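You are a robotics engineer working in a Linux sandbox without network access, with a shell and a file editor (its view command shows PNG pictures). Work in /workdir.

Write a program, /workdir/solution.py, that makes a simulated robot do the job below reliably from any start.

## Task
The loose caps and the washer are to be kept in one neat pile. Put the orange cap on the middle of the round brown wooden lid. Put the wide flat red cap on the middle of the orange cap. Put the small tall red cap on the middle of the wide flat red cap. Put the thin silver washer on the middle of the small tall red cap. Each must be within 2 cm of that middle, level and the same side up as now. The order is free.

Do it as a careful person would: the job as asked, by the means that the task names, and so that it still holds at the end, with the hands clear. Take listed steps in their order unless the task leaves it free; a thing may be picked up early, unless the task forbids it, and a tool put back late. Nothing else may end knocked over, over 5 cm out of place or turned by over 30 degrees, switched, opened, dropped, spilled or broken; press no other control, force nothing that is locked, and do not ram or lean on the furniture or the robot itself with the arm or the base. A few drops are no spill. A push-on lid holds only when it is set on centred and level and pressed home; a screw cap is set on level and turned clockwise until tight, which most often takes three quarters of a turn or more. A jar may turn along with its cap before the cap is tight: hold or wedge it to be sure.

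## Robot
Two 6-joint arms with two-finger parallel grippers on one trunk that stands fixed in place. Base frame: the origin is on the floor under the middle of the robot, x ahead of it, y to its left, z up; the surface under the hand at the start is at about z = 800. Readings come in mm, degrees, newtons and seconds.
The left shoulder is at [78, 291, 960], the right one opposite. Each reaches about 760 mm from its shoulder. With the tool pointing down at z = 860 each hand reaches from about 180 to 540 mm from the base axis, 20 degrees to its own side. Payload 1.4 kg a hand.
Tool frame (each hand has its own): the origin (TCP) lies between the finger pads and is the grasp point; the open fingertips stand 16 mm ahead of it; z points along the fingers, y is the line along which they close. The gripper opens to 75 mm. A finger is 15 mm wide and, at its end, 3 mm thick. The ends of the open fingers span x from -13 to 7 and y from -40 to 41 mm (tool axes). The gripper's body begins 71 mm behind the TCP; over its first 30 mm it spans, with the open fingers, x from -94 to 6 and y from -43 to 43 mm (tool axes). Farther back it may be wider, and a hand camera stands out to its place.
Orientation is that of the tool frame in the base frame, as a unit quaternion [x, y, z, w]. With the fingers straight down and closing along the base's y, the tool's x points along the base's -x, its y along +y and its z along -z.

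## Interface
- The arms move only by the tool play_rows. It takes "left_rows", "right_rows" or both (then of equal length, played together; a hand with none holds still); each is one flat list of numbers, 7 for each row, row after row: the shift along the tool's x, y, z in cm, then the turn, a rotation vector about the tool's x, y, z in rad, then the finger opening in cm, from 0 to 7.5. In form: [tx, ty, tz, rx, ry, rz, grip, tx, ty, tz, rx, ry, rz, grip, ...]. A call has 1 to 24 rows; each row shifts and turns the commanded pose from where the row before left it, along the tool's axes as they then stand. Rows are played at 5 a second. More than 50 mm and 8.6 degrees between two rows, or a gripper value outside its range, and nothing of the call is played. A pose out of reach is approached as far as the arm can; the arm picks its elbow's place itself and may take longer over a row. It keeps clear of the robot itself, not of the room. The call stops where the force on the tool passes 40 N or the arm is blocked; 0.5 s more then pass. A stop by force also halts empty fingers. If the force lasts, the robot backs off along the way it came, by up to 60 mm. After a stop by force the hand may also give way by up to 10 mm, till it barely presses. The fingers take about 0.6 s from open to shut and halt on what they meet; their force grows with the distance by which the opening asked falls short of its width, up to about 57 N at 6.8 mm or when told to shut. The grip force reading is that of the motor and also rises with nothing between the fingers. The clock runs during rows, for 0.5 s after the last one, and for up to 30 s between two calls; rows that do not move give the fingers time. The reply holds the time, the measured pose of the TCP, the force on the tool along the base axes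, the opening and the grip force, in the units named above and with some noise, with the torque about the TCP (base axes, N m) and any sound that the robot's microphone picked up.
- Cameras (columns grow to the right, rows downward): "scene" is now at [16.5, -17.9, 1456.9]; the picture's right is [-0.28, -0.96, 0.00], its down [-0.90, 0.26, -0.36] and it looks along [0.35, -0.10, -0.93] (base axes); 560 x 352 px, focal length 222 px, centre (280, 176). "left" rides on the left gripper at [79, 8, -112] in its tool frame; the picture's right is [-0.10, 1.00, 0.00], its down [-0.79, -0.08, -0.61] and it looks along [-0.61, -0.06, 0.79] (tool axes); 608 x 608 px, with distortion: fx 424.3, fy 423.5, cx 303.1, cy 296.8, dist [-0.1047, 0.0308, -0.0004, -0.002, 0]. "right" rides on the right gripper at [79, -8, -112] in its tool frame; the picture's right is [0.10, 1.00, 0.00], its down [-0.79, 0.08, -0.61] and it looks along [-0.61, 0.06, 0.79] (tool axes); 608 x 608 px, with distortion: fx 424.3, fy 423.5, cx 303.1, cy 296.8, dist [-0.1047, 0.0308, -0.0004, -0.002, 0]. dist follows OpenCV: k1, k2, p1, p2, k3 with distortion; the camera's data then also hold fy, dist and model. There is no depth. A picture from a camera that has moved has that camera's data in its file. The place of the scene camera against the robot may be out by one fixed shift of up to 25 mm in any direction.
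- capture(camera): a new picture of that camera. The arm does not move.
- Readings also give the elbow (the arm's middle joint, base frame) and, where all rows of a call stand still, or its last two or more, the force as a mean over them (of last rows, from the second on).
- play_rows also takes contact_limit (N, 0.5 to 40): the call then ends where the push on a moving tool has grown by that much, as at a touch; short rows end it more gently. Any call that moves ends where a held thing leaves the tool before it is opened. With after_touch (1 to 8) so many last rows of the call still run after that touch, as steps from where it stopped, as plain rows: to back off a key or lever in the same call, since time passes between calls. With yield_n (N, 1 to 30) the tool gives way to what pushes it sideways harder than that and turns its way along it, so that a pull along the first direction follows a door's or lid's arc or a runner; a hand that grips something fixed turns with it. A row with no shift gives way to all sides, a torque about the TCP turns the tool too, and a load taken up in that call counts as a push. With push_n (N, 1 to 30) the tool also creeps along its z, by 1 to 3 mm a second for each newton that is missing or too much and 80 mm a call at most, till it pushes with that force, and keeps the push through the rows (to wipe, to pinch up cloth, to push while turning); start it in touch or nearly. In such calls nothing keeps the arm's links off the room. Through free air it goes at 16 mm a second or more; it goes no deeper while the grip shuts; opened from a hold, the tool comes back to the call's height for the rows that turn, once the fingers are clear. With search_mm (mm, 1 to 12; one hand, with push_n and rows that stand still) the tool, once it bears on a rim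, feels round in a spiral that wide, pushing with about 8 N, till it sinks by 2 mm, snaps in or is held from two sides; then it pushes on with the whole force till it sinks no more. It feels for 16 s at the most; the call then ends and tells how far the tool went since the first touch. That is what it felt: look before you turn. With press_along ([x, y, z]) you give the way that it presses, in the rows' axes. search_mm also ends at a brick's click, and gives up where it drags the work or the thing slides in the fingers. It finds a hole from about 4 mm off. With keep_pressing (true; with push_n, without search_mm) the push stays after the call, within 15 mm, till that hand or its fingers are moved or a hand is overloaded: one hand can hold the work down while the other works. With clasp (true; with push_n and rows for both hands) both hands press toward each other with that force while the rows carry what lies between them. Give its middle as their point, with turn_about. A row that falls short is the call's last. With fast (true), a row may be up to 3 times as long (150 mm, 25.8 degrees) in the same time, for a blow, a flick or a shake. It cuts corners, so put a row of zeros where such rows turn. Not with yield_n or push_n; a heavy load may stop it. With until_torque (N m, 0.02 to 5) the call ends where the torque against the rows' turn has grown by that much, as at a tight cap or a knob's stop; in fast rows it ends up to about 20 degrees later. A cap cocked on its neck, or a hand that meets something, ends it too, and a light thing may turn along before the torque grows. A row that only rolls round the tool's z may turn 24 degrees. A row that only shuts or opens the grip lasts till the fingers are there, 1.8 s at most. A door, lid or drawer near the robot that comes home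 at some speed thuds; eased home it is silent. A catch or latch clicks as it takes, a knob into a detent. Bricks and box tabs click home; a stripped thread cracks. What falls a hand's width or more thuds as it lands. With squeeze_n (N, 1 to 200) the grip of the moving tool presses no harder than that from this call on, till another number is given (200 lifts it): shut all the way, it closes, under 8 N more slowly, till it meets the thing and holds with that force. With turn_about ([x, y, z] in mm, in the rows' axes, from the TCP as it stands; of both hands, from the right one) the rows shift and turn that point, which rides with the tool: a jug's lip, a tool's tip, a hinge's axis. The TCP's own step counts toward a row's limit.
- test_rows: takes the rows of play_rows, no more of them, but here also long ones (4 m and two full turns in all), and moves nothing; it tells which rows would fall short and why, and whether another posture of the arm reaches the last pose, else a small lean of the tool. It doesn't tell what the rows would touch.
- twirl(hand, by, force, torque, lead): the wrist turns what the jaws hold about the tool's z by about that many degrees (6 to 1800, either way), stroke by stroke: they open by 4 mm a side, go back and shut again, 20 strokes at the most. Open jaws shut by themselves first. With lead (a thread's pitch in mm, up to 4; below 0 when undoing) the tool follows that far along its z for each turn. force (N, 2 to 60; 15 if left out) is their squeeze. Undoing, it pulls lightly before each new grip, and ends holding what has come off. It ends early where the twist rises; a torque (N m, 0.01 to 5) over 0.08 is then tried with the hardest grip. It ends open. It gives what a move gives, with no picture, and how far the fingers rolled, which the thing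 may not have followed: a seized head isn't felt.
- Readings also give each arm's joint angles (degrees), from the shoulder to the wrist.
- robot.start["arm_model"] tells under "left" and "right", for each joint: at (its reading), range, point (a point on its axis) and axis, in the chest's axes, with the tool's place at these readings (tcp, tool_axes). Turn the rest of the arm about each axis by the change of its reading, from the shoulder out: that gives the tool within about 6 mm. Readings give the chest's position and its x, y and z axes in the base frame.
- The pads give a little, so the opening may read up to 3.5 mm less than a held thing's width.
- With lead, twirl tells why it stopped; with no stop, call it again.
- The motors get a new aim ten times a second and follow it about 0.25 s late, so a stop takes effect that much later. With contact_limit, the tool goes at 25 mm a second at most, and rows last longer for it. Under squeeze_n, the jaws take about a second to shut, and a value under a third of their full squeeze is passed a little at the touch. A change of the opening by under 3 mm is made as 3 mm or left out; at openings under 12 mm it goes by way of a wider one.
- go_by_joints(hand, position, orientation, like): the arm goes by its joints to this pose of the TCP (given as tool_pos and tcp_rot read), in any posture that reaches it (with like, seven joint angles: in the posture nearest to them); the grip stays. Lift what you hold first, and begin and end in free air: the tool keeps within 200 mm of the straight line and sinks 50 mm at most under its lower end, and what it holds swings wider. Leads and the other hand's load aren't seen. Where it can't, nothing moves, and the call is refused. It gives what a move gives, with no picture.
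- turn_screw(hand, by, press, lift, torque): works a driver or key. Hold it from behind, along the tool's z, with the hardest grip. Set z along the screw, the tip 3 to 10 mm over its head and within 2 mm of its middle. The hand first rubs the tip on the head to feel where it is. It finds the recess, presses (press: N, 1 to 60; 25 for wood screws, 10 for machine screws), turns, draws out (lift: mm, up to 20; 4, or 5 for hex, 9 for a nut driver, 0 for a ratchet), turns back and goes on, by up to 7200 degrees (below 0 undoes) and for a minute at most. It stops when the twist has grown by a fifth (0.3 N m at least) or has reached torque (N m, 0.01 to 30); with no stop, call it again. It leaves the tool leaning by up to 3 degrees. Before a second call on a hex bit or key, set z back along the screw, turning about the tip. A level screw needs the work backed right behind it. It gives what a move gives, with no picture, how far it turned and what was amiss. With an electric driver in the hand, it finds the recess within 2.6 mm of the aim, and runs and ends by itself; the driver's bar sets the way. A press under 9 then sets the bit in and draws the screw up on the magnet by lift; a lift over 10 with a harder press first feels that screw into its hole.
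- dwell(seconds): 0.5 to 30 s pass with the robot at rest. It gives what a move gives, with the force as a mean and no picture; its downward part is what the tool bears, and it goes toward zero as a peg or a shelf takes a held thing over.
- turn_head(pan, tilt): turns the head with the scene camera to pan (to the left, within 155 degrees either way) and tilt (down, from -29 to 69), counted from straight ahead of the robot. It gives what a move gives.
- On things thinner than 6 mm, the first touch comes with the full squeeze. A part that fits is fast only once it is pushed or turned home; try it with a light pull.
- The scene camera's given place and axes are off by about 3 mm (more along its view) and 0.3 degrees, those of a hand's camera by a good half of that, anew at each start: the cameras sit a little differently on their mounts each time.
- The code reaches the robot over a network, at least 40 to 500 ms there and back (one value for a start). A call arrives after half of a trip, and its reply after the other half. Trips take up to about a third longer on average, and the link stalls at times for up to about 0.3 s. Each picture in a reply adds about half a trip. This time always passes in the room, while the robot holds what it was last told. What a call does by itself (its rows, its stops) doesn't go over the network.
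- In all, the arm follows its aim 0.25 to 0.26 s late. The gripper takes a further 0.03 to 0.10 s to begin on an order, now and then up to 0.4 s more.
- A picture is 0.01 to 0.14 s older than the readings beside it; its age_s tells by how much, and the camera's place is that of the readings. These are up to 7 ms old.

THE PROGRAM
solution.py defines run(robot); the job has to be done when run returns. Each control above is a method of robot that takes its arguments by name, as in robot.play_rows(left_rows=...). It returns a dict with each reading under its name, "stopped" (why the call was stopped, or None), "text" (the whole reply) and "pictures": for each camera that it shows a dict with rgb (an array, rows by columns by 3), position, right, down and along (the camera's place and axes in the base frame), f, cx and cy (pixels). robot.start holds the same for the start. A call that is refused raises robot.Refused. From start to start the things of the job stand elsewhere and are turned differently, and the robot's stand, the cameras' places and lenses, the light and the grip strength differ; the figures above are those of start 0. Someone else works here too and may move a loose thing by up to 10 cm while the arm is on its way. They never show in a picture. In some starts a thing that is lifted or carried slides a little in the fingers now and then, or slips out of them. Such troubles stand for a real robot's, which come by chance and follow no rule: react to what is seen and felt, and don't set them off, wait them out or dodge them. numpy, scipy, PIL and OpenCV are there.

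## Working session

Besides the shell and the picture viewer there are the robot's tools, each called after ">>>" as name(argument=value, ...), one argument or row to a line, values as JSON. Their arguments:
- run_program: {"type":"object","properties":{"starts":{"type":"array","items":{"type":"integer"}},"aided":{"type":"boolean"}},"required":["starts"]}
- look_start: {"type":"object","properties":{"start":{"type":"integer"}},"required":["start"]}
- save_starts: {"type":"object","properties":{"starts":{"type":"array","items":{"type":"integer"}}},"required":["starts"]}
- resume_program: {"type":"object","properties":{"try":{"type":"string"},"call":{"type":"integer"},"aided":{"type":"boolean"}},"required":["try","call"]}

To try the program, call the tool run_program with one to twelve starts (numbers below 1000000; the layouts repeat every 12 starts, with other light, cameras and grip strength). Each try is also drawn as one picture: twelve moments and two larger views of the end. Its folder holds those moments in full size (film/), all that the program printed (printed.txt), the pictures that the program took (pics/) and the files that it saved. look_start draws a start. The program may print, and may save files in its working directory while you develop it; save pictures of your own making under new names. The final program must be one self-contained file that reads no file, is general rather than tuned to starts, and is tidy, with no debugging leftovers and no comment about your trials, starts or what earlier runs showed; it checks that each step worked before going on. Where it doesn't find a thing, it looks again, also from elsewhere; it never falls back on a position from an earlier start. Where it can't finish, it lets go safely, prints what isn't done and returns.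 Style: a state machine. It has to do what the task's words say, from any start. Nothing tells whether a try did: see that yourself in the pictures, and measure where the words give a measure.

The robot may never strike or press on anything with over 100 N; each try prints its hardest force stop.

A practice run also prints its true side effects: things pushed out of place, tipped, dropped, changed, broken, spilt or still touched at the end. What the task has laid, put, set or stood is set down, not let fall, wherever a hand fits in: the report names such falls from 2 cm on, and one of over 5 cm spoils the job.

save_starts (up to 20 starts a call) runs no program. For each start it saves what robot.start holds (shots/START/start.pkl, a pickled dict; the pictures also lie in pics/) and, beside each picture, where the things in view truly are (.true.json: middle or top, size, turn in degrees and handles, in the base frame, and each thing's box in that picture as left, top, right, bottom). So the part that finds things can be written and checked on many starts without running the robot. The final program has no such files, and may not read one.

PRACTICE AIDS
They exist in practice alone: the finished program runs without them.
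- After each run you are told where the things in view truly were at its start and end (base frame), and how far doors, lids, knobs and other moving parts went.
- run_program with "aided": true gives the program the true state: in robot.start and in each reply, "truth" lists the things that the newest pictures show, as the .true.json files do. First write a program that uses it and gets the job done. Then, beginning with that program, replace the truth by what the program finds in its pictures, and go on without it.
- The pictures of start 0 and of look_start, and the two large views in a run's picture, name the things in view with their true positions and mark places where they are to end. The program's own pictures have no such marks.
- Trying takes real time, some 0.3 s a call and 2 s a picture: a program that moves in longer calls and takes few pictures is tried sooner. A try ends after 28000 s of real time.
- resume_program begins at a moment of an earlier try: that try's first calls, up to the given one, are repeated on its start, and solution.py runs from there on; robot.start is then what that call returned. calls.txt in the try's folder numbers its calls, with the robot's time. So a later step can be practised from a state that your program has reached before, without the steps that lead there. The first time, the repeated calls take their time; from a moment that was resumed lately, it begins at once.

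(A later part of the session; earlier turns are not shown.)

```bash
cd /workdir; sed -n 1,480p solution.py
```

```text
"""Pile three caps and a washer on the wooden lid.

The head camera says roughly where things are. The camera on the working hand
then measures each thing against the fingers, because the arm's own readings
are some millimetres and degrees off. A state machine picks, carries, sets down
and inspects one thing after the other, and looks again after any mishap.

The washer can only be held by its thin edge and must not turn over, so it is
never lifted high: the tall cap is set down beside it, the washer is laid on
the cap there, and the two go on the pile together.

Units are millimetres and the base frame, unless a name says otherwise.
A thing's place is its "foot": the middle of its underside.
"""
from collections import Counter, defaultdict
from contextlib import suppress
from dataclasses import dataclass
from enum import Enum, auto
from functools import partial

import cv2
import numpy as np
from scipy.ndimage import map_coordinates
from scipy.optimize import least_squares
from scipy.spatial import cKDTree
from scipy.spatial.transform import Rotation

UP = np.array([0.0, 0.0, 1.0])
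BENCH_Z = 800.0
WORK_MIDDLE = np.array([425.0, 0.0, BENCH_Z])
WORK_REACH = (245.0, 450.0)      # things are looked for this far around the middle
SPOT_REACH = (125.0, 330.0)      # and may be put down this far around it
SIDES = {"left": 1, "right": -1}
FULL_OPENING = 75.0


# ------------------------------------------------------------------ the things

@dataclass(frozen=True)
class Thing:
    """An upright round thing, and how it is to be handled."""
    name: str
    colour: str
    radius: float
    height: float
    bevel: float = 0.0        # rounding of the upper edge
    underside: float = 0.0    # height from which its outline shows
    hole: float = 0.0         # radius of the hole in its middle
    roughness: float = 0.15   # how far the outline strays from a circle
    tip_height: float = 0.0   # fingertips over the bench when it is gripped there
    hover: float = 14.0       # height over its goal at which it is lined up
    margin: float = 8.0       # room between each open finger and the thing
    squeeze: float = 18.0     # grip force in newtons
    give: float = 0.2         # how far that force bends its outline

    @property
    def opening(self):
        return min(FULL_OPENING, 2 * (self.radius + self.margin))

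    @property
    def profile(self):
        """Rows of (radius, height) along the wall, from below."""
        wall = np.linspace(self.underside, self.height - self.bevel, 7)[:-1]
        arc = np.linspace(0, np.pi / 2, 5)
        return np.r_[np.c_[np.full_like(wall, self.radius), wall],
                     np.c_[self.radius + self.bevel * (np.cos(arc) - 1),
                           self.height + self.bevel * (np.sin(arc) - 1)]]


LID = Thing("wooden lid", "wood", 64.5, 38.0, bevel=4.0, underside=10.0, roughness=2.0)
ORANGE = Thing("orange cap", "orange", 32.8, 45.0, bevel=5.5, tip_height=14.0, squeeze=11.0, give=1.0)
FLAT = Thing("wide flat red cap", "red", 26.0, 12.3, bevel=1.0, margin=9.0)
TALL = Thing("small tall red cap", "red", 19.65, 21.9, bevel=2.2, tip_height=3.5, margin=9.0)
WASHER = Thing("washer", "silver", 12.0, 2.5, underside=2.5, hole=6.3, hover=9.0, squeeze=10.0)
PILE = (LID, ORANGE, FLAT, TALL, WASHER)
BASE = dict(zip(PILE[1:], PILE))
ORDER = (WASHER, ORANGE, FLAT, TALL)


def unit(vectors):
    return vectors / np.linalg.norm(vectors, axis=-1, keepdims=True)


def turn(rotation_vector):
    return Rotation.from_rotvec(rotation_vector).as_matrix()


def turn_between(start, end):
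    """The rotation vector, in base axes, that takes one attitude to another."""
    return Rotation.from_matrix(end @ np.swapaxes(start, -1, -2)).as_rotvec()


def apart(a, b):
    """Horizontal distance between points."""
    return np.linalg.norm((a - b)[..., :2], axis=-1)


def on_bench(foot):
    return foot[2] < BENCH_Z + 11


# -------------------------------------------------------------------- pictures

def sample(image, pixels):
    return map_coordinates(image, [pixels[..., 1], pixels[..., 0]], order=1, mode="nearest")


def grow(mask, pixels):
    return cv2.dilate(mask.astype(np.uint8), np.ones((2 * pixels + 1,) * 2, np.uint8)) > 0


def bench_grid(middle, reach, step):
    half_x, half_y = np.broadcast_to(reach, 2)
    x, y = np.meshgrid(np.arange(-half_x, half_x + step / 2, step),
                       np.arange(-half_y, half_y + step / 2, step))
    return middle + np.stack([x, y, np.zeros_like(x)], axis=-1)


class View:
    """A picture with its camera's pose, and its colours against the grey bench."""

    def __init__(self, picture):
        self.focal = np.array([picture["f"], picture.get("fy", picture["f"])], float)
        self.centre = np.array([picture["cx"], picture["cy"]], float)
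        self.dist = np.array(picture.get("dist", np.zeros(5)), float)
        self.pos = np.array(picture["position"], float)
        axes = np.array([picture[axis] for axis in ("right", "down", "along")], float)
        self.rot = Rotation.from_matrix(axes.T).as_matrix()
        self.rgb = cv2.GaussianBlur(picture["rgb"].astype(np.float32), (0, 0), 0.6) + 1
        self.hidden = np.zeros(self.rgb.shape[:2], bool)

    def balance(self):
        """Scales the colours so that the bench is (1, 1, 1), and sorts them."""
        pixels = self.project(bench_grid(WORK_MIDDLE, WORK_REACH, 4.0))
        u, v = pixels[self.sees(pixels)].round().astype(int).T
        bench = self.rgb[v, u] if len(u) > 200 else self.rgb[~self.hidden]
        bench = bench[np.ptp(np.log(bench), axis=1) <= np.quantile(np.ptp(np.log(bench), axis=1), 0.7)]
        overexposed = np.clip((self.rgb[..., 0] - 235) / 20, 0, 1)
        self.rgb /= np.median(bench / bench[:, 1:2], axis=0) * np.median(bench[:, 1])
        restored = self.rgb.copy()
        restored[..., 0] *= 1 + 0.22 * overexposed
        hue, self.saturation, value = cv2.split(cv2.cvtColor(restored, cv2.COLOR_RGB2HSV))
        hue = (hue + 180) % 360 - 180
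        vivid = (self.saturation > 0.52) | ((self.saturation > 0.36) & (value > 1.65))
        masks = {"red": (hue > -14) & (hue < 14) & (self.saturation > 0.38),
                 "orange": (hue >= 14) & (hue < 55) & vivid,
                 "wood": (hue >= 12) & (hue < 36) & (self.saturation > 0.21) & ~vivid}
        self.signals = {colour: cv2.GaussianBlur(mask.astype(np.float32), (0, 0), 0.7)
                        for colour, mask in masks.items()}
        self.signals["silver"] = 4 * np.log(self.rgb.min(axis=2) + 0.05)
        return self

    def project(self, points):
        local = (points - self.pos) @ self.rot
        x, y = np.moveaxis(local[..., :2] / np.maximum(local[..., 2:], 1.0), -1, 0).clip(-3, 3)
        k1, k2, p1, p2, k3 = self.dist
        r2 = np.minimum(x * x + y * y, 2.5)
        radial = 1 + r2 * (k1 + r2 * (k2 + r2 * k3))
        bent = np.stack([x * radial + 2 * p1 * x * y + p2 * (r2 + 2 * x * x),
                         y * radial + 2 * p2 * x * y + p1 * (r2 + 2 * y * y)], axis=-1)
        return bent * self.focal + self.centre

    def rays(self, pixels):
        plain = ((pixels - self.centre) / self.focal).reshape(-1, 1, 2)
        plain = cv2.undistortPoints(plain, np.eye(3), self.dist).reshape(-1, 2)
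        return unit(np.c_[plain, np.ones(len(plain))] @ self.rot.T)

    def sees(self, pixels, covered=None):
        rows, columns = self.hidden.shape
        u, v = np.moveaxis(pixels.round().astype(int), -1, 0)
        inside = (u > 0) & (v > 0) & (u < columns - 1) & (v < rows - 1)
        hidden = self.hidden if covered is None else self.hidden | covered
        return inside & ~hidden[v * inside, u * inside]

    def pixels_per_mm(self, point):
        return self.focal[0] / np.linalg.norm(point - self.pos)

    def shadow(self, bodies, pad=4):
        """The pixels covered by convex bodies, each given by its corner points."""
        mask = np.zeros(self.hidden.shape, np.uint8)
        for points in bodies:
            cv2.fillConvexPoly(mask, cv2.convexHull(self.project(points).round().astype(np.int32)), 1)
        return grow(mask, pad)


class HandView(View):
    """A picture from a hand's camera, which knows where that hand's fingers are."""

    # Finger points are (x, outward from the pad, z) in the tool frame.
    FINGER = np.array([(x, out, z) for x, z, thick in
                       ((-6, 16, 3), (6, 16, 3), (13, -58, 27), (-52, -48, 20))
                       for out in (0, thick)], float)
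    FINGER_OUTLINE = np.array([(-27, 0, -15), (-18, 0, 0), (-7, 0, 12), (5.5, 0, 15.7),
                               (7, 2.5, 14), (7, 5, 0), (7, 7, -10)], float)
    BODY = np.array([(x, y, z) for x in (-94, 8) for y in (-75, 75) for z in (-54, -75)], float)

    def __init__(self, picture, tool_pos, tool_rot, tilt, mount_shift, opening):
        super().__init__(picture)
        self.tool_pos, self.tool_rot, self.opening = tool_pos, tool_rot, opening
        self.pos = self.pos + tool_rot @ mount_shift
        self.retilt(tilt)
        self.hidden = self.shadow([self.on_finger(self.FINGER, side) for side in (-1, 1)]
                                  + [self.tool_pos + self.BODY @ self.tool_rot.T])

    def retilt(self, tilt):
        self.pos = self.tool_pos + tilt @ (self.pos - self.tool_pos)
        self.rot, self.tool_rot = tilt @ self.rot, tilt @ self.tool_rot

    def on_finger(self, points, side):
        points = (points + (0, self.opening / 2, 0)) * (1, side, 1)
        return self.tool_pos + points @ self.tool_rot.T

    def mount_error(self):
        """The shift of the camera (tool axes) that puts the fingers where they show."""
        dark = np.log(self.rgb.mean(axis=2))
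        shifts = bench_grid(np.zeros(3), 11, 0.5)[..., :2].reshape(-1, 2)
        score = np.zeros(len(shifts))
        for side in (-1, 1):
            corners = self.project(self.on_finger(self.FINGER_OUTLINE, side))
            for a, b in zip(corners, corners[1:]):
                outward = side * unit(b - a)[::-1] * (1, -1)
                line = np.linspace(a, b, 6) + shifts[:, None]
                step = sample(dark, line + 1.5 * outward) - sample(dark, line - 1.5 * outward)
                score += np.abs(np.clip(step, -0.1, 0.25).mean(axis=1))
        shift = shifts[score.argmax()] / self.pixels_per_mm(self.tool_pos + 10 * self.tool_rot[:, 2])
        return -self.tool_rot.T @ self.rot[:, :2] @ shift


# -------------------------------------------------------------- finding things

def surface(thing, foot, axes=np.eye(3), profile=None):
    """Points on the wall of a thing."""
    profile = thing.profile if profile is None else profile
    angle = np.linspace(0, 2 * np.pi, 72, endpoint=False)
    rings = [np.c_[r * np.cos(angle), r * np.sin(angle), np.full_like(angle, z)] for r, z in profile]
    return foot + np.concatenate(rings) @ axes.T


def outline(view, points, count=72):
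    """Evenly spaced pixels around a convex body, with their outward normals."""
    hull = cv2.convexHull(view.project(points).astype(np.float32))[:, 0].astype(float)
    hull = np.r_[hull, hull[:1]]
    length = np.r_[0, np.cumsum(np.linalg.norm(np.diff(hull, axis=0), axis=1))]
    along = np.linspace(0, length[-1], count, endpoint=False)
    pixels = np.c_[np.interp(along, length, hull[:, 0]), np.interp(along, length, hull[:, 1])]
    tangents = np.roll(pixels, -1, axis=0) - np.roll(pixels, 1, axis=0) + 1e-9
    normals = unit(tangents)[:, ::-1] * (1, -1)
    return pixels, normals * np.sign(np.sum(normals * (pixels - pixels.mean(axis=0))))


def trace_edge(view, signal, pixels, normals, span, covered):
    """Moves outline pixels along their normals to where the signal falls.

    Returns the edge pixels found and the number of pixels that were in sight.
    """
    steps = np.arange(-span, span + 0.1, 0.5)
    lines = pixels[:, None] + steps[:, None] * normals[:, None]
    gap = 1.5 * normals[:, None]
    fall = sample(signal, lines - gap) - sample(signal, lines + gap)
    best = np.argmax(fall * (1 - 0.4 * (steps / span) ** 2), axis=1)
    rows = np.arange(len(pixels))
    edges = lines[rows, best]
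    in_sight = view.sees(pixels + 2 * normals, covered) & view.sees(pixels - 2 * normals, covered)
    found = in_sight & (fall[rows, best] > 0.35) & view.sees(edges, covered)
    edges, normals = edges[found], normals[found]

    across = edges[:, None] + np.linspace(-3, 3, 13)[:, None] * normals[:, None]
    colours = np.stack([sample(view.rgb[..., c], across) for c in range(3)], axis=-1)
    colours -= colours[:, -1:]
    share = np.sum(colours * colours[:, :1], axis=2) / (np.sum(colours[:, :1] ** 2, axis=2) + 1e-6)
    share = share.clip(0, 1)
    offset = (share[:, 1:] + share[:, :-1]).sum(axis=1) / 4 - 3
    return edges + offset[:, None] * normals, in_sight.sum()


def passing_distance(origin, rays, foot, axes, profile):
    """How far each ray passes outside the wall of a thing."""
    origin, rays = (origin - foot) @ axes, rays @ axes
    length = (profile[:, 1] - origin[2]) / np.minimum(rays[:, 2:], -0.02)
    spots = origin[:2] + length[..., None] * rays[:, None, :2]
    radius = np.linalg.norm(spots, axis=2) + 1e-9
    radial = np.einsum("nkj,nj->nk", spots, rays[:, :2]) / radius
    return np.min((radius - profile[:, 0]) * np.sqrt(np.maximum(1 - radial ** 2, 0.02)), axis=1)


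@dataclass
class Sighting:
    foot: np.ndarray
    seen: float      # share of the whole outline that lies on an edge
    agreed: float    # share of the outline in sight that lies on an edge

    @property
    def good(self):
        return self.seen > 0.2 and self.agreed > 0.7


def fit(view, thing, guess, leeway, covered=None, axes=np.eye(3), span=5.0, slack=0.0):
    """Fits a thing's outline to the picture, starting from a guess of its foot.

    leeway is how far the guess may be off along each of the axes; span is how
    far from the guessed outline the first edges are looked for; slack is how
    far the thing may be bent out of shape.
    """
    rims = [(thing.profile, 1)]
    if thing.hole:
        rims.append((np.array([[thing.hole, thing.height]]), -1))
    scale = view.pixels_per_mm(guess)
    noise = thing.roughness + slack + 0.4 / scale
    foot, count = np.array(guess, float), 72 * len(rims)
    for width in (span, span / 2, span / 4, 0):
        traced, in_sight = [], 0
        for profile, outward in rims:
            pixels, normals = outline(view, surface(thing, foot, axes, profile))
            edges, visible = trace_edge(view, view.signals[thing.colour], pixels, outward * normals,
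                                        (width + 3 * noise) * scale, covered)
            in_sight += visible
            if len(edges):
                traced.append((view.rays(edges), profile))
        if sum(len(rays) for rays, _ in traced) < 12:
            return Sighting(foot, 0.0, 0.0)

        def misses(place):
            return np.concatenate([passing_distance(view.pos, rays, place, axes, profile)
                                   for rays, profile in traced])

        def residuals(place):
            soft = 2 * noise + width / 3
            robust = soft * np.arcsinh(misses(place) / soft) / noise
            return np.r_[robust / 3, (place - guess) @ axes / leeway]

        foot = foot + least_squares(lambda shift: residuals(foot + shift), np.zeros(3), max_nfev=8).x
    on_edge = np.sum(np.abs(misses(foot)) < 2.5 * noise)
    return Sighting(foot, on_edge / count, on_edge / max(in_sight, 1))


def candidates(view, thing, middle, reach, covered=None, count=4):
    """The feet, at the height of middle, where the picture looks most like the thing."""
    signal = view.signals[thing.colour]
    feet = bench_grid(middle, reach, 2.0 if thing.hole else 3.0).reshape(-1, 3)
    tops = view.project(feet + thing.height * UP)
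    likely = view.sees(tops)
    if not thing.hole:
        coloured = signal > 0.5 if covered is None else (signal > 0.5) | covered
        coloured = grow(coloured, int(0.2 * thing.radius * view.pixels_per_mm(middle)) + 2)
        likely &= sample(coloured.astype(np.float32), tops) > 0.5
    feet, tops = feet[likely], tops[likely]

    band = (thing.radius - thing.hole) / 2 if thing.hole else 1.5 + 0.12 * thing.radius
    score, weight = np.zeros(len(feet)), np.zeros(len(feet))
    for angle in np.linspace(0, 2 * np.pi, 16, endpoint=False):
        outward = np.array([np.cos(angle), np.sin(angle), 0])
        far_side = (feet - view.pos) @ outward + thing.radius > 0
        rim = feet + np.where(far_side, thing.height, thing.underside)[:, None] * UP
        inner = view.project(rim + (thing.radius - band) * outward)
        outer = view.project(rim + (thing.radius + band) * outward)
        around = sample(signal, outer)
        if thing.hole:
            around = np.maximum(around, sample(signal, tops))
        visible = view.sees(inner, covered) & view.sees(outer, covered)
        score += visible * np.clip(sample(signal, inner) - around, -1, 1)
        weight += visible
    score /= np.maximum(weight, 11)

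    best = []
    while len(best) < count and len(feet) and score.max() > 0.3:
        best.append((feet[score.argmax()], score.max()))
        score[np.linalg.norm(feet - best[-1][0], axis=1) < thing.radius] = 0
    return best


def locate(view, thing, middle, reach, covered=None, height_leeway=8.0):
    """The foot of the thing within reach of middle and at about its height, or None."""
    for guess, _ in candidates(view, thing, middle, reach, covered):
        sighting = fit(view, thing, guess, (50, 50, height_leeway), covered)
        if sighting.good and abs(sighting.foot[2] - middle[2]) < 3 * height_leeway:
            return sighting.foot
    return None


def find_clutter(view, covered):
    """Points of the work area that do not look like the bare bench."""
    grey = (50 * np.log(view.rgb.mean(axis=2)) + 150).clip(0, 255).astype(np.uint8)
    odd = (view.saturation > 0.25) | (cv2.absdiff(grey, cv2.medianBlur(grey, 31)) > 22)
    grid = bench_grid(WORK_MIDDLE, WORK_REACH, 4.0).reshape(-1, 3)
    return grid[sample((odd & ~covered).astype(np.float32), view.project(grid)) > 0.5]


# --------------------------------------------------------- the hand's true tilt

def bench_texture(view, grid):
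    """The grain of the bench as seen from above, and where it is in sight."""
    pixels = view.project(grid)
    valid = view.sees(pixels, grow(view.saturation > 0.27, 4)) & (unit(view.pos - grid)[..., 2] > 0.33)
    weight = valid.astype(np.float32)
    grey = np.log(sample(view.rgb.mean(axis=2), pixels) + 0.1) * weight

    def smooth(sigma):
        return cv2.GaussianBlur(grey, (0, 0), sigma) / (cv2.GaussianBlur(weight, (0, 0), sigma) + 1e-6)

    return (smooth(1) - smooth(6)) * weight, valid


def match_bench(first, second, middle, step=0.6, half=20, span=22):
    """Pairs of places at which two views show the same patch of the bench."""
    grid = bench_grid(middle, 156, step)
    (grain_1, valid_1), (grain_2, valid_2) = bench_texture(first, grid), bench_texture(second, grid)
    border, pairs = half + span, []
    for i in range(border, len(grid) - border, half):
        for j in range(border, len(grid) - border, half):
            patch = np.s_[i - half:i + half + 1, j - half:j + half + 1]
            if valid_1[patch].mean() < 0.9 or valid_2[patch].mean() < 0.97:
                continue
            area = grain_1[i - border:i + border + 1, j - border:j + border + 1]
            alike = cv2.matchTemplate(area, grain_2[patch], cv2.TM_CCOEFF_NORMED)
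            _, peak, _, (u, v) = cv2.minMaxLoc(alike)
            if peak > 0.5 and 0 < u < 2 * span and 0 < v < 2 * span:
                before, after = alike[[v, v - 1], [u - 1, u]], alike[[v, v + 1], [u + 1, u]]
                shift = np.array([u, v]) - span + (before - after) / (2 * (before + after) - 4 * peak - 1e-9)
                pairs.append((grid[i, j] + step * np.r_[shift, 0], grid[i, j]))
    return np.array(pairs)


def measure_tilt(first, second, middle):
    """The turn about the base's x and y that the second view lacks, with its covariance.

    Only with the right tilt do two views of the level bench lie on each other.
    Returns None where they show too little of it.
    """
    pairs = match_bench(first, second, middle)
    if len(pairs) < 25:
        return None

    def landing(view, places, tilt, shift=0):
        origin = view.tool_pos + tilt @ (view.pos - view.tool_pos) + shift
        rays = (places - view.pos) @ tilt.T
        return (origin + rays * (middle[2] - origin[2]) / rays[:, 2:])[:, :2]

    def gaps(x):
        tilt = turn([x[0], x[1], 0])
        return landing(first, pairs[:, 0], turn(x[2:5]) @ tilt, x[5:]) - landing(second, pairs[:, 1], tilt)

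    leeway = np.array([0.1, 0.1, 0.02, 0.02, 0.02, 4, 4, 4])
    x, weights = np.zeros(8), np.ones((len(pairs), 1))
    for tolerance in (4, 2, 1, 0.5, 0.3, 0.25):
        result = least_squares(lambda x: np.r_[(gaps(x) * weights).ravel() / 0.3, x / leeway],
                               x, x_scale=leeway, max_nfev=4)
        x = result.x
        errors = np.linalg.norm(gaps(x), axis=1)
        weights = 1 / (1 + (errors[:, None] / tolerance) ** 2)
    if np.sum(errors < 0.5) < max(20, len(pairs) / 2):
        return None
    return x[:2], np.linalg.inv(result.jac.T @ result.jac)[:2, :2]


# -------------------------------------------------------------------- the arms

ELBOW = 2   # its place among the joints


class Mishap(Exception):
    """A step went otherwise than planned."""


def attitude(yaw, lean):
    """Fingers down, facing yaw and leaning that way by lean (degrees)."""
    return Rotation.from_euler("ZY", [yaw, 180 - lean], degrees=True).as_matrix()


def heading(rot):
    """The horizontal direction in which the hand and its camera face."""
    return unit(np.cross(rot[:, 1], UP))


def level_axes(rot):
    """Columns: ahead of the hand, across it (the fingers close this way) and up."""
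    return np.array([heading(rot), np.cross(UP, heading(rot)), UP]).T


class Chain:
    """An arm's kinematics, for many poses at once."""
```

```bash
cd /workdir; sed -n 480,900p solution.py
```

```text
    """An arm's kinematics, for many poses at once."""

    SEED = np.radians([0, 35, 105, 45, 90, 0])

    def __init__(self, start, side):
        model = start["arm_model"][side]
        chest, axes = np.array(start["chest position"]), np.array(start["chest axes"])
        self.used = np.any(model["axis"], axis=1)
        self.rest = np.radians(model["at"])[self.used]
        self.low, self.high = np.radians(model["range"])[self.used].T
        self.points = chest + np.array(model["point"])[self.used] @ axes
        self.axes = unit(np.array(model["axis"])[self.used] @ axes)
        self.tcp = chest + np.array(model["tcp"]) @ axes
        self.rot = Rotation.from_matrix((np.array(model["tool_axes"]) @ axes).T).as_matrix()

    def forward(self, angles):
        """Tool positions and attitudes, and each joint's shift and turn of the tool."""
        rot, shift = np.tile(np.eye(3), (len(angles), 1, 1)), np.zeros((len(angles), 3))
        axes, points = [], []
        for axis, point, angle in zip(self.axes, self.points, (angles - self.rest).T):
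            axes.append(rot @ axis)
            points.append(rot @ point + shift)
            rot = rot @ turn(np.outer(angle, axis))
            shift = points[-1] - rot @ point
        pos, axes = rot @ self.tcp + shift, np.stack(axes, axis=1)
        return pos, rot @ self.rot, np.cross(axes, pos[:, None] - np.stack(points, axis=1)), axes

    def solve(self, positions, rots):
        """Joint angles for the poses, and by how much each falls short."""
        angles = np.tile(self.SEED, (len(positions), 1))
        for _ in range(25):
            pos, rot, shifts, turns = self.forward(angles)
            error = np.c_[positions - pos, 200 * turn_between(rot, rots)]
            jacobian = np.concatenate([shifts, 200 * turns], axis=2)
            step = np.linalg.solve(jacobian @ jacobian.transpose(0, 2, 1) + 100 * np.eye(6),
                                   jacobian @ error[..., None])[..., 0]
            step /= np.maximum(1, np.abs(step).max(axis=1, keepdims=True) / 0.4)
            angles = np.clip(angles + step, self.low, self.high)
        return angles, np.linalg.norm(error, axis=1)


class Arm:
    """One arm with its gripper and camera. Its poses are corrected for the true tilt."""

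    CAMERA = np.array([79.0, 8.0, -112.0])
    FRICTION_LAG = np.radians([0.22, 0.5, 0.42, 0.3, 0.22, 0.25])
    STRETCHED = np.radians(22)      # the elbow's bend near the end of the reach
    FEELING_STEP = 3.5
    MAX_ROWS = 24

    def __init__(self, robot, side):
        self.robot, self.side, self.sign = robot, side, SIDES[side]
        self.chain = Chain(robot.start, side)
        self.offsets = np.zeros(6)                        # what each joint's reading lacks
        self.offset_spread = np.eye(6) * np.radians(2) ** 2
        self.drag = np.zeros(6)                           # -1 to 1: the way each joint was last driven
        self.grip = FULL_OPENING
        self.target = None                                # the pose it was last sent to
        self.unlucky = []                                 # targets at which something went wrong
        self.read(robot.start)
        given = self.read_rot.T @ (robot.start["pictures"][side]["position"] - self.pos)
        self.mount_shift = self.CAMERA * (1, self.sign, 1) - given
        self.mount_estimates = []

    def read(self, reply):
        self.pos = np.array(reply[f"{self.side}_tool_pos"], float)
        self.read_rot = Rotation.from_quat(reply[f"{self.side}_tcp_rot"]).as_matrix()
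        self.width = reply[f"{self.side}_grip_width"]
        self.angles = np.radians(reply[f"{self.side}_joint angles"])[self.chain.used]
        self.joint_axes = self.chain.forward(self.angles[None])[3][0]

    def tilt_at(self, joint_axes):
        return turn(self.offsets @ joint_axes * (1, 1, 0))

    @property
    def rot(self):
        return self.tilt_at(self.joint_axes) @ self.read_rot

    def solve(self, positions, rots):
        """Joint angles, shortfalls and attitudes to command for true attitudes."""
        angles, _ = self.chain.solve(positions, rots)
        rots = self.tilt_at(self.chain.forward(angles)[3]).transpose(0, 2, 1) @ rots
        return *self.chain.solve(positions, rots), rots

    def yaw_towards(self, point):
        x, y, _ = point - self.chain.points[0]
        return np.degrees(np.arctan2(y, x))

    def look(self):
        picture = self.robot.capture(camera=self.side)["pictures"][self.side]
        view = HandView(picture, self.pos, self.read_rot, self.tilt_at(self.joint_axes),
                        self.mount_shift, self.width).balance()
        if self.grip > 0 and len(self.mount_estimates) < 7:
            self.mount_estimates.append(self.mount_shift + view.mount_error())
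            self.mount_shift = np.median(self.mount_estimates, axis=0)
        return view

    def learn_tilt(self, earlier, view, middle):
        """Updates the joint offsets from the present view and an earlier one."""
        measured = measure_tilt(earlier, view, middle)
        if measured is None:
            return False
        error, spread = measured
        effect = self.joint_axes[:, :2].T
        prior = self.offset_spread + np.eye(6) * np.radians(0.5) ** 2
        gain = prior @ effect.T @ np.linalg.inv(effect @ prior @ effect.T + spread)
        before = self.rot
        self.offsets = self.offsets + gain @ error
        self.offset_spread = prior - gain @ effect @ prior
        for each in (earlier, view):
            each.retilt(self.rot @ before.T)
        return True

    def play(self, steps, **options):
        """Plays rows of (shift in cm, turn), both along the tool's axes."""
        rows = [float(value) for step in steps for value in (*step, self.grip / 10)]
        reply = self.robot.play_rows(**{f"{self.side}_rows": rows}, **options)
        self.read(reply)
        if reply["stopped"]:
            self.drag = np.zeros(6)
            raise Mishap(reply["stopped"].split(";")[0])

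    def follow(self, path, speed=170.0):
        """Moves through (position, attitude) poses, leading each joint by its friction lag."""
        self.target = path[-1]
        positions = np.array([self.pos] + [pos for pos, _ in path])
        rots = np.array([self.rot] + [rot for _, rot in path])
        turns = turn_between(rots[:-1], rots[1:])
        rows = np.maximum(np.linalg.norm(np.diff(positions, axis=0), axis=1) / (speed / 5),
                          np.degrees(np.linalg.norm(turns, axis=1)) / 5.5) + 1e-6
        marks = np.r_[0, np.cumsum(rows)]
        share = (1 - np.cos(np.linspace(0, np.pi, int(1.6 * marks[-1]) + 2))) / 2
        index = np.interp(share * marks[-1], marks, np.arange(len(marks)))
        leg = np.minimum(index.astype(int), len(path) - 1)
        part = (index - leg)[:, None]
        positions = positions[leg] + part * (positions[leg + 1] - positions[leg])
        angles, shortfall, rots = self.solve(positions, turn(part * turns[leg]) @ rots[leg])
        if (shortfall.max() > shortfall[0] + 8
                or angles[:, ELBOW].min() < min(self.STRETCHED, angles[0, ELBOW] - 0.1)):
            raise Mishap("the way there is out of reach")

        drags = [self.drag]
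        for change in np.diff(angles, axis=0):
            drags.append(np.clip(drags[-1] + change / np.radians(0.12), -1, 1))
        self.drag = drags[-1]
        lead = (np.array(drags) * self.FRICTION_LAG)[:, None]
        _, _, joint_shifts, joint_turns = self.chain.forward(angles)
        positions = positions + (lead @ joint_shifts)[:, 0]
        rots = turn((lead @ joint_turns)[:, 0]) @ rots
        steps = [np.r_[(positions[i + 1] - positions[i]) @ rots[i] / 10,
                       turn_between(rots[i], rots[i + 1]) @ rots[i]] for i in range(len(rots) - 1)]
        for first in range(0, len(steps), self.MAX_ROWS):
            last = min(first + self.MAX_ROWS, len(steps))
            self.play(steps[first:last])
            if np.linalg.norm(self.pos - positions[last]) > 25:
                raise Mishap("the arm did not get where it was sent")

    def is_over(self, point):
        """Whether the hand is near enough over a point to go straight down to it."""
        ahead, across, _ = np.abs((point - self.pos) @ level_axes(self.rot))
        return ahead < 4 and across < 2

    def rise(self, by, speed=80.0):
        self.follow([(self.pos + by * UP, self.rot)], speed)

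    def withdraw(self, by):
        """Raises an empty hand; a stretched arm gains the reach for that by leaning it."""
        lean = 0.25 if self.angles[ELBOW] < 2 * self.STRETCHED else 0
        self.follow([(self.pos + by * UP, self.rot @ turn((0, -lean, 0)))], speed=80)

    def ease(self, by):
        """Takes back a push that goes so many millimetres beyond a touch."""
        self.play([np.r_[by * UP @ self.read_rot / 10, np.zeros(3)]])

    def feel_down(self, lowest, press):
        """Lowers the hand in short steps till it stalls; tells whether it did above lowest.

        The joints' friction drowns the force reading, so the travel tells of the
        touch: the hand has to fall behind its aim by press millimetres.
        """
        aim = self.pos[2]
        while self.pos[2] > lowest and aim > lowest - 15:
            before = self.pos[2]
            self.rise(-self.FEELING_STEP)
            aim = min(aim, before) - self.FEELING_STEP
            if before - self.pos[2] < self.FEELING_STEP / 2 and self.pos[2] - aim > press:
                self.ease(self.pos[2] - aim)
                return True
        return False

    def lower(self, pos, rot):
        """Goes down to a pose that has to be free."""
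        self.follow([(pos, rot)], speed=50)
        if self.feel_down(pos[2] + 3, press=3.5):
            raise Mishap("the fingers met something on the way down")

    def open(self, width):
        self.grip = min(width, FULL_OPENING)
        self.play([np.zeros(6)] * 4)

    def shut(self, squeeze):
        self.grip = 0
        self.play([np.zeros(6)] * 6, squeeze_n=squeeze)

    def holds(self, thing):
        return self.grip == 0 and -8 < self.width - 2 * thing.radius < 4


# -------------------------------------------------------------------- planning

LEANS = np.arange(0, 41, 5)
YAW_OFFSETS = np.arange(-90, 91, 15)
FOLDED = 138.0          # with the elbow bent farther, the hand may meet the shoulder
TRUNK_CLEAR = 240.0     # a low hand at a smaller x may meet the trunk


def hand_balls(opening):
    """Balls (x, y, z, radius) in the tool frame that enclose hand and camera."""
    half = opening / 2
    balls = [(86, 8, -121, 34), (40, 8, -120, 22), (-44, 25, -105, 50), (-8, half + 14, -55, 22),
             (-42, half + 12, -58, 20), (-12, half + 5, -24, 18), (-2, half + 2, 6, 10)]
    return np.array([(x, side * y, z, r) for x, y, z, r in balls for side in (-1, 1)], float)


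def hand_gaps(positions, rots, opening, thing, foot):
    """Per pose and ball: how far the hand is beside and above a thing."""
    balls = hand_balls(opening)
    centres = positions[:, None] + balls[:, :3] @ rots.transpose(0, 2, 1) - foot
    return (np.linalg.norm(centres[..., :2], axis=2) - thing.radius,
            centres[..., 2] - thing.height, balls[:, 3])


def grip_point(foot, rot, tip_height):
    """Where the TCP is when the fingertips stand so high over a thing's foot."""
    lean = np.degrees(np.arccos(min(-rot[2, 2], 1)))
    return foot + tip_height * UP - rot @ (min(0.2 * lean, 5), 0, 16)


def pick_points(thing, foot, rot, sign):
    """The TCP for the far look, the near look, just over the thing, and around it."""
    over = grip_point(foot, rot, thing.height + 10)
    return [over + rot @ (0, 45 * sign, -95), over + rot @ (0, 0, -35), over,
            grip_point(foot, rot, thing.tip_height)]


def place_points(thing, foot, rot, landmark):
    """The TCP for looking at a landmark, and with the thing over its goal, on it and let go."""
    look = grip_point(landmark, rot, thing.tip_height) - 50 * rot[:, 2] + 10 * heading(rot)
    heights = (thing.tip_height + thing.hover, thing.tip_height, thing.height + 20)
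    return [look] + [grip_point(foot, rot, height) for height in heights]


def rate_attitudes(arm, points, opening, foot, obstacles):
    """Costs (inf if not possible) and attitudes, by lean and yaw, for working at foot.

    points gives the places through which the TCP has to go in an attitude.
    """
    yaws = arm.yaw_towards(foot) + YAW_OFFSETS
    rots = np.array([[attitude(yaw, lean) for yaw in yaws] for lean in LEANS])
    stations = np.array([points(rot) for rot in rots.reshape(-1, 3, 3)])
    positions = stations.reshape(-1, 3)
    each_rot = np.repeat(rots.reshape(-1, 3, 3), stations.shape[1], axis=0)
    angles, shortfall, _ = arm.solve(positions, each_rot)

    spare = np.degrees(np.minimum(angles - arm.chain.low, arm.chain.high - angles))
    spare[:, ELBOW] = (spare[:, ELBOW] - 30) / 1.7      # a nearly straight elbow has little reach left
    spare = spare.min(axis=1)
    room = np.full(len(positions), 60.0)
    for other, other_foot in obstacles:
        beside, above, radii = hand_gaps(positions, each_rot, opening, other, other_foot)
        room = np.minimum(room, (np.hypot(beside.clip(0), above.clip(0)) - radii).min(axis=1))
    from_trunk = positions[:, 0] - 50 * each_rot[:, 0, 2] + 0.3 * (positions[:, 2] - BENCH_Z)
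    cost = (2.5 * (14 - spare).clip(0) + 0.012 * (60 - room) ** 2 + (TRUNK_CLEAR - from_trunk).clip(0)
            + 2 * (np.degrees(angles[:, ELBOW]) - FOLDED).clip(0))
    for pos, rot in arm.unlucky:
        unlike = np.linalg.norm(np.c_[positions - pos, 200 * turn_between(rot, each_rot)], axis=1)
        cost += (80 - unlike).clip(0)
    cost[(shortfall > 2) | (spare < 2) | (room < 2)] = np.inf
    return cost.reshape(len(LEANS), len(yaws), -1).max(axis=2) + 0.1 * np.abs(YAW_OFFSETS), rots


# ----------------------------------------------------------- the state machine

class State(Enum):
    SURVEY = auto()     # find the things with the head camera
    SEARCH = auto()     # look for a missing thing with the hand cameras
    CHOOSE = auto()     # decide which thing goes where next
    APPROACH = auto()   # bring a hand near the thing and measure the hand's tilt
    GRASP = auto()      # line the fingers up, grip and lift
    CARRY = auto()      # take the thing to where it is to go
    SET_DOWN = auto()   # line it up, lower it till it touches, let go
    INSPECT = auto()    # measure a stack as it now stands
    RECOVER = auto()    # get clear after a mishap
    GIVE_UP = auto()    # leave a thing that keeps failing, and go on with the others
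    FINISH = auto()     # clear the hands and report


class Job:
    MAX_STATES = 250
    # How often a state may come round for one thing before that thing is given up.
    PATIENCE = {State.SEARCH: 3, State.APPROACH: 12, State.CARRY: 14, State.INSPECT: 12}
    CENTRED = 11.0      # a cap is set down again if it is farther from the middle
    ACCEPTED = 16.0     # the same for the washer, and for a cap that bears another
    HOP = 125.0         # over a shorter way the washer goes just up and across

    def __init__(self, robot):
        self.robot = robot
        self.troubles = (Mishap, robot.Refused)
        self.arms = [Arm(robot, side) for side in SIDES]
        self.places = {}                       # thing -> foot, as last seen; not while it is held
        self.laid = set()                      # things that lie on their base
        self.checked = set()                   # those of them that were seen there
        self.abandoned = set()
        self.fallen = set()                    # things that slipped out of the fingers
        self.clutter = np.empty((0, 3))        # points of the bench that are taken by something else
        self.false_leads = defaultdict(list)   # thing -> places where a hand camera found none

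        self.thing = ORANGE                    # the thing being worked on
        self.mark, self.offset = LID, None     # its goal: a thing (or None) and the way from there
        self.origin = None                     # where it was picked up
        self.load = None                       # its foot in the tool frame while it is held
        self.gripped = None                    # the same when the fingers shut
        self.lean, self.rot = None, None       # the hand's attitude: an index into LEANS, and in full

    def run(self):
        state, visits = State.SURVEY, Counter()
        while state is not State.FINISH and sum(visits.values()) < self.MAX_STATES:
            visits[state, self.thing] += 1
            if visits[state, self.thing] > self.PATIENCE.get(state, np.inf):
                state = State.GIVE_UP
            try:
                state = getattr(self, state.name.lower())()
            except self.troubles as trouble:
                print(f"{self.thing.name}: {trouble}")
                state = State.RECOVER
        self.finish()

    # ---- what is where

    def stack(self, thing):
        """The things that lie on each other together with this one, from below."""
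        low = high = PILE.index(thing)
        while PILE[low] in self.laid:
            low -= 1
        while high + 1 < len(PILE) and PILE[high + 1] in self.laid:
            high += 1
        return PILE[low:high + 1]

    def riders(self, thing):
        stack = self.stack(thing)
        return stack[stack.index(thing) + 1:]

    def top_of(self, thing):
        return self.places[thing] + thing.height * UP

    def off_centre(self, thing):
        return apart(self.places[thing], self.places[BASE[thing]])

    def is_done(self, thing):
        if thing not in self.laid:
            return False
        easily_moved = thing is not WASHER and set(self.riders(thing)) <= {WASHER}
        return self.off_centre(thing) <= (self.CENTRED if easily_moved else self.ACCEPTED)

    def put_at(self, thing, foot):
        """Notes a thing's place; the rest of its stack goes along."""
        shift = foot - self.places.get(thing, foot)
        self.places.update({part: self.places.get(part, foot) + shift for part in self.stack(thing)})

    def forget(self, thing):
        """Drops what is known of a thing and of those on it."""
        for part in (thing, *self.riders(thing)):
            self.places.pop(part, None)
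            self.laid.discard(part)

    def lose_track(self, why):
        print(f"{self.thing.name}: {why}")
        self.false_leads[self.thing].append(self.places[self.thing])
        self.forget(self.thing)

    def obstacles(self, height=-np.inf):
        """The things that reach above a height and do not go along with the present one."""
        moving = (self.thing, *self.riders(self.thing))
        return [(thing, foot) for thing, foot in self.places.items()
                if thing not in moving and foot[2] + thing.height > height + 4]

    def free_spot(self, near):
        """A place on the bench with room for the present thing, as near to a point as may be."""
        spots = bench_grid(WORK_MIDDLE, SPOT_REACH, 5.0).reshape(-1, 3)
        cost = apart(spots, near) + 0.15 * apart(spots, WORK_MIDDLE)
        for other, foot in self.obstacles():
            needed = self.thing.radius + other.radius + 24 + 0.9 * (self.top_of(other)[2] - BENCH_Z)
            cost += 4 * (needed - apart(spots, foot)).clip(0)
        cost += 3 * cKDTree(self.clutter).query_ball_point(spots, self.thing.radius + 30, return_length=True)
        return spots[cost.argmin()]

    def goal(self):
        """Where the foot of the present thing is to go."""
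        return self.offset if self.mark is None else self.places[self.mark] + self.offset

    def aim_on_base(self, thing):
        self.thing, self.mark, self.offset = thing, BASE[thing], BASE[thing].height * UP

    def aim_beside(self, thing, other):
        self.thing, self.mark = thing, other
        self.offset = (self.free_spot(self.places[other]) - self.places[other]) * (1, 1, 0)

    def aim_at_bench(self, thing, near):
        self.thing, self.mark = thing, None
        self.offset = self.free_spot(near)

    def goes_on_base(self):
        return self.mark is BASE[self.thing]

    def hops(self, start):
        """Whether the present thing is the washer, with its cap on the bench right beside it."""
        return (self.thing is WASHER and self.mark is TALL and on_bench(start)
                and on_bench(self.places[TALL]) and apart(start, self.places[TALL]) < self.HOP)

    # ---- looking
```

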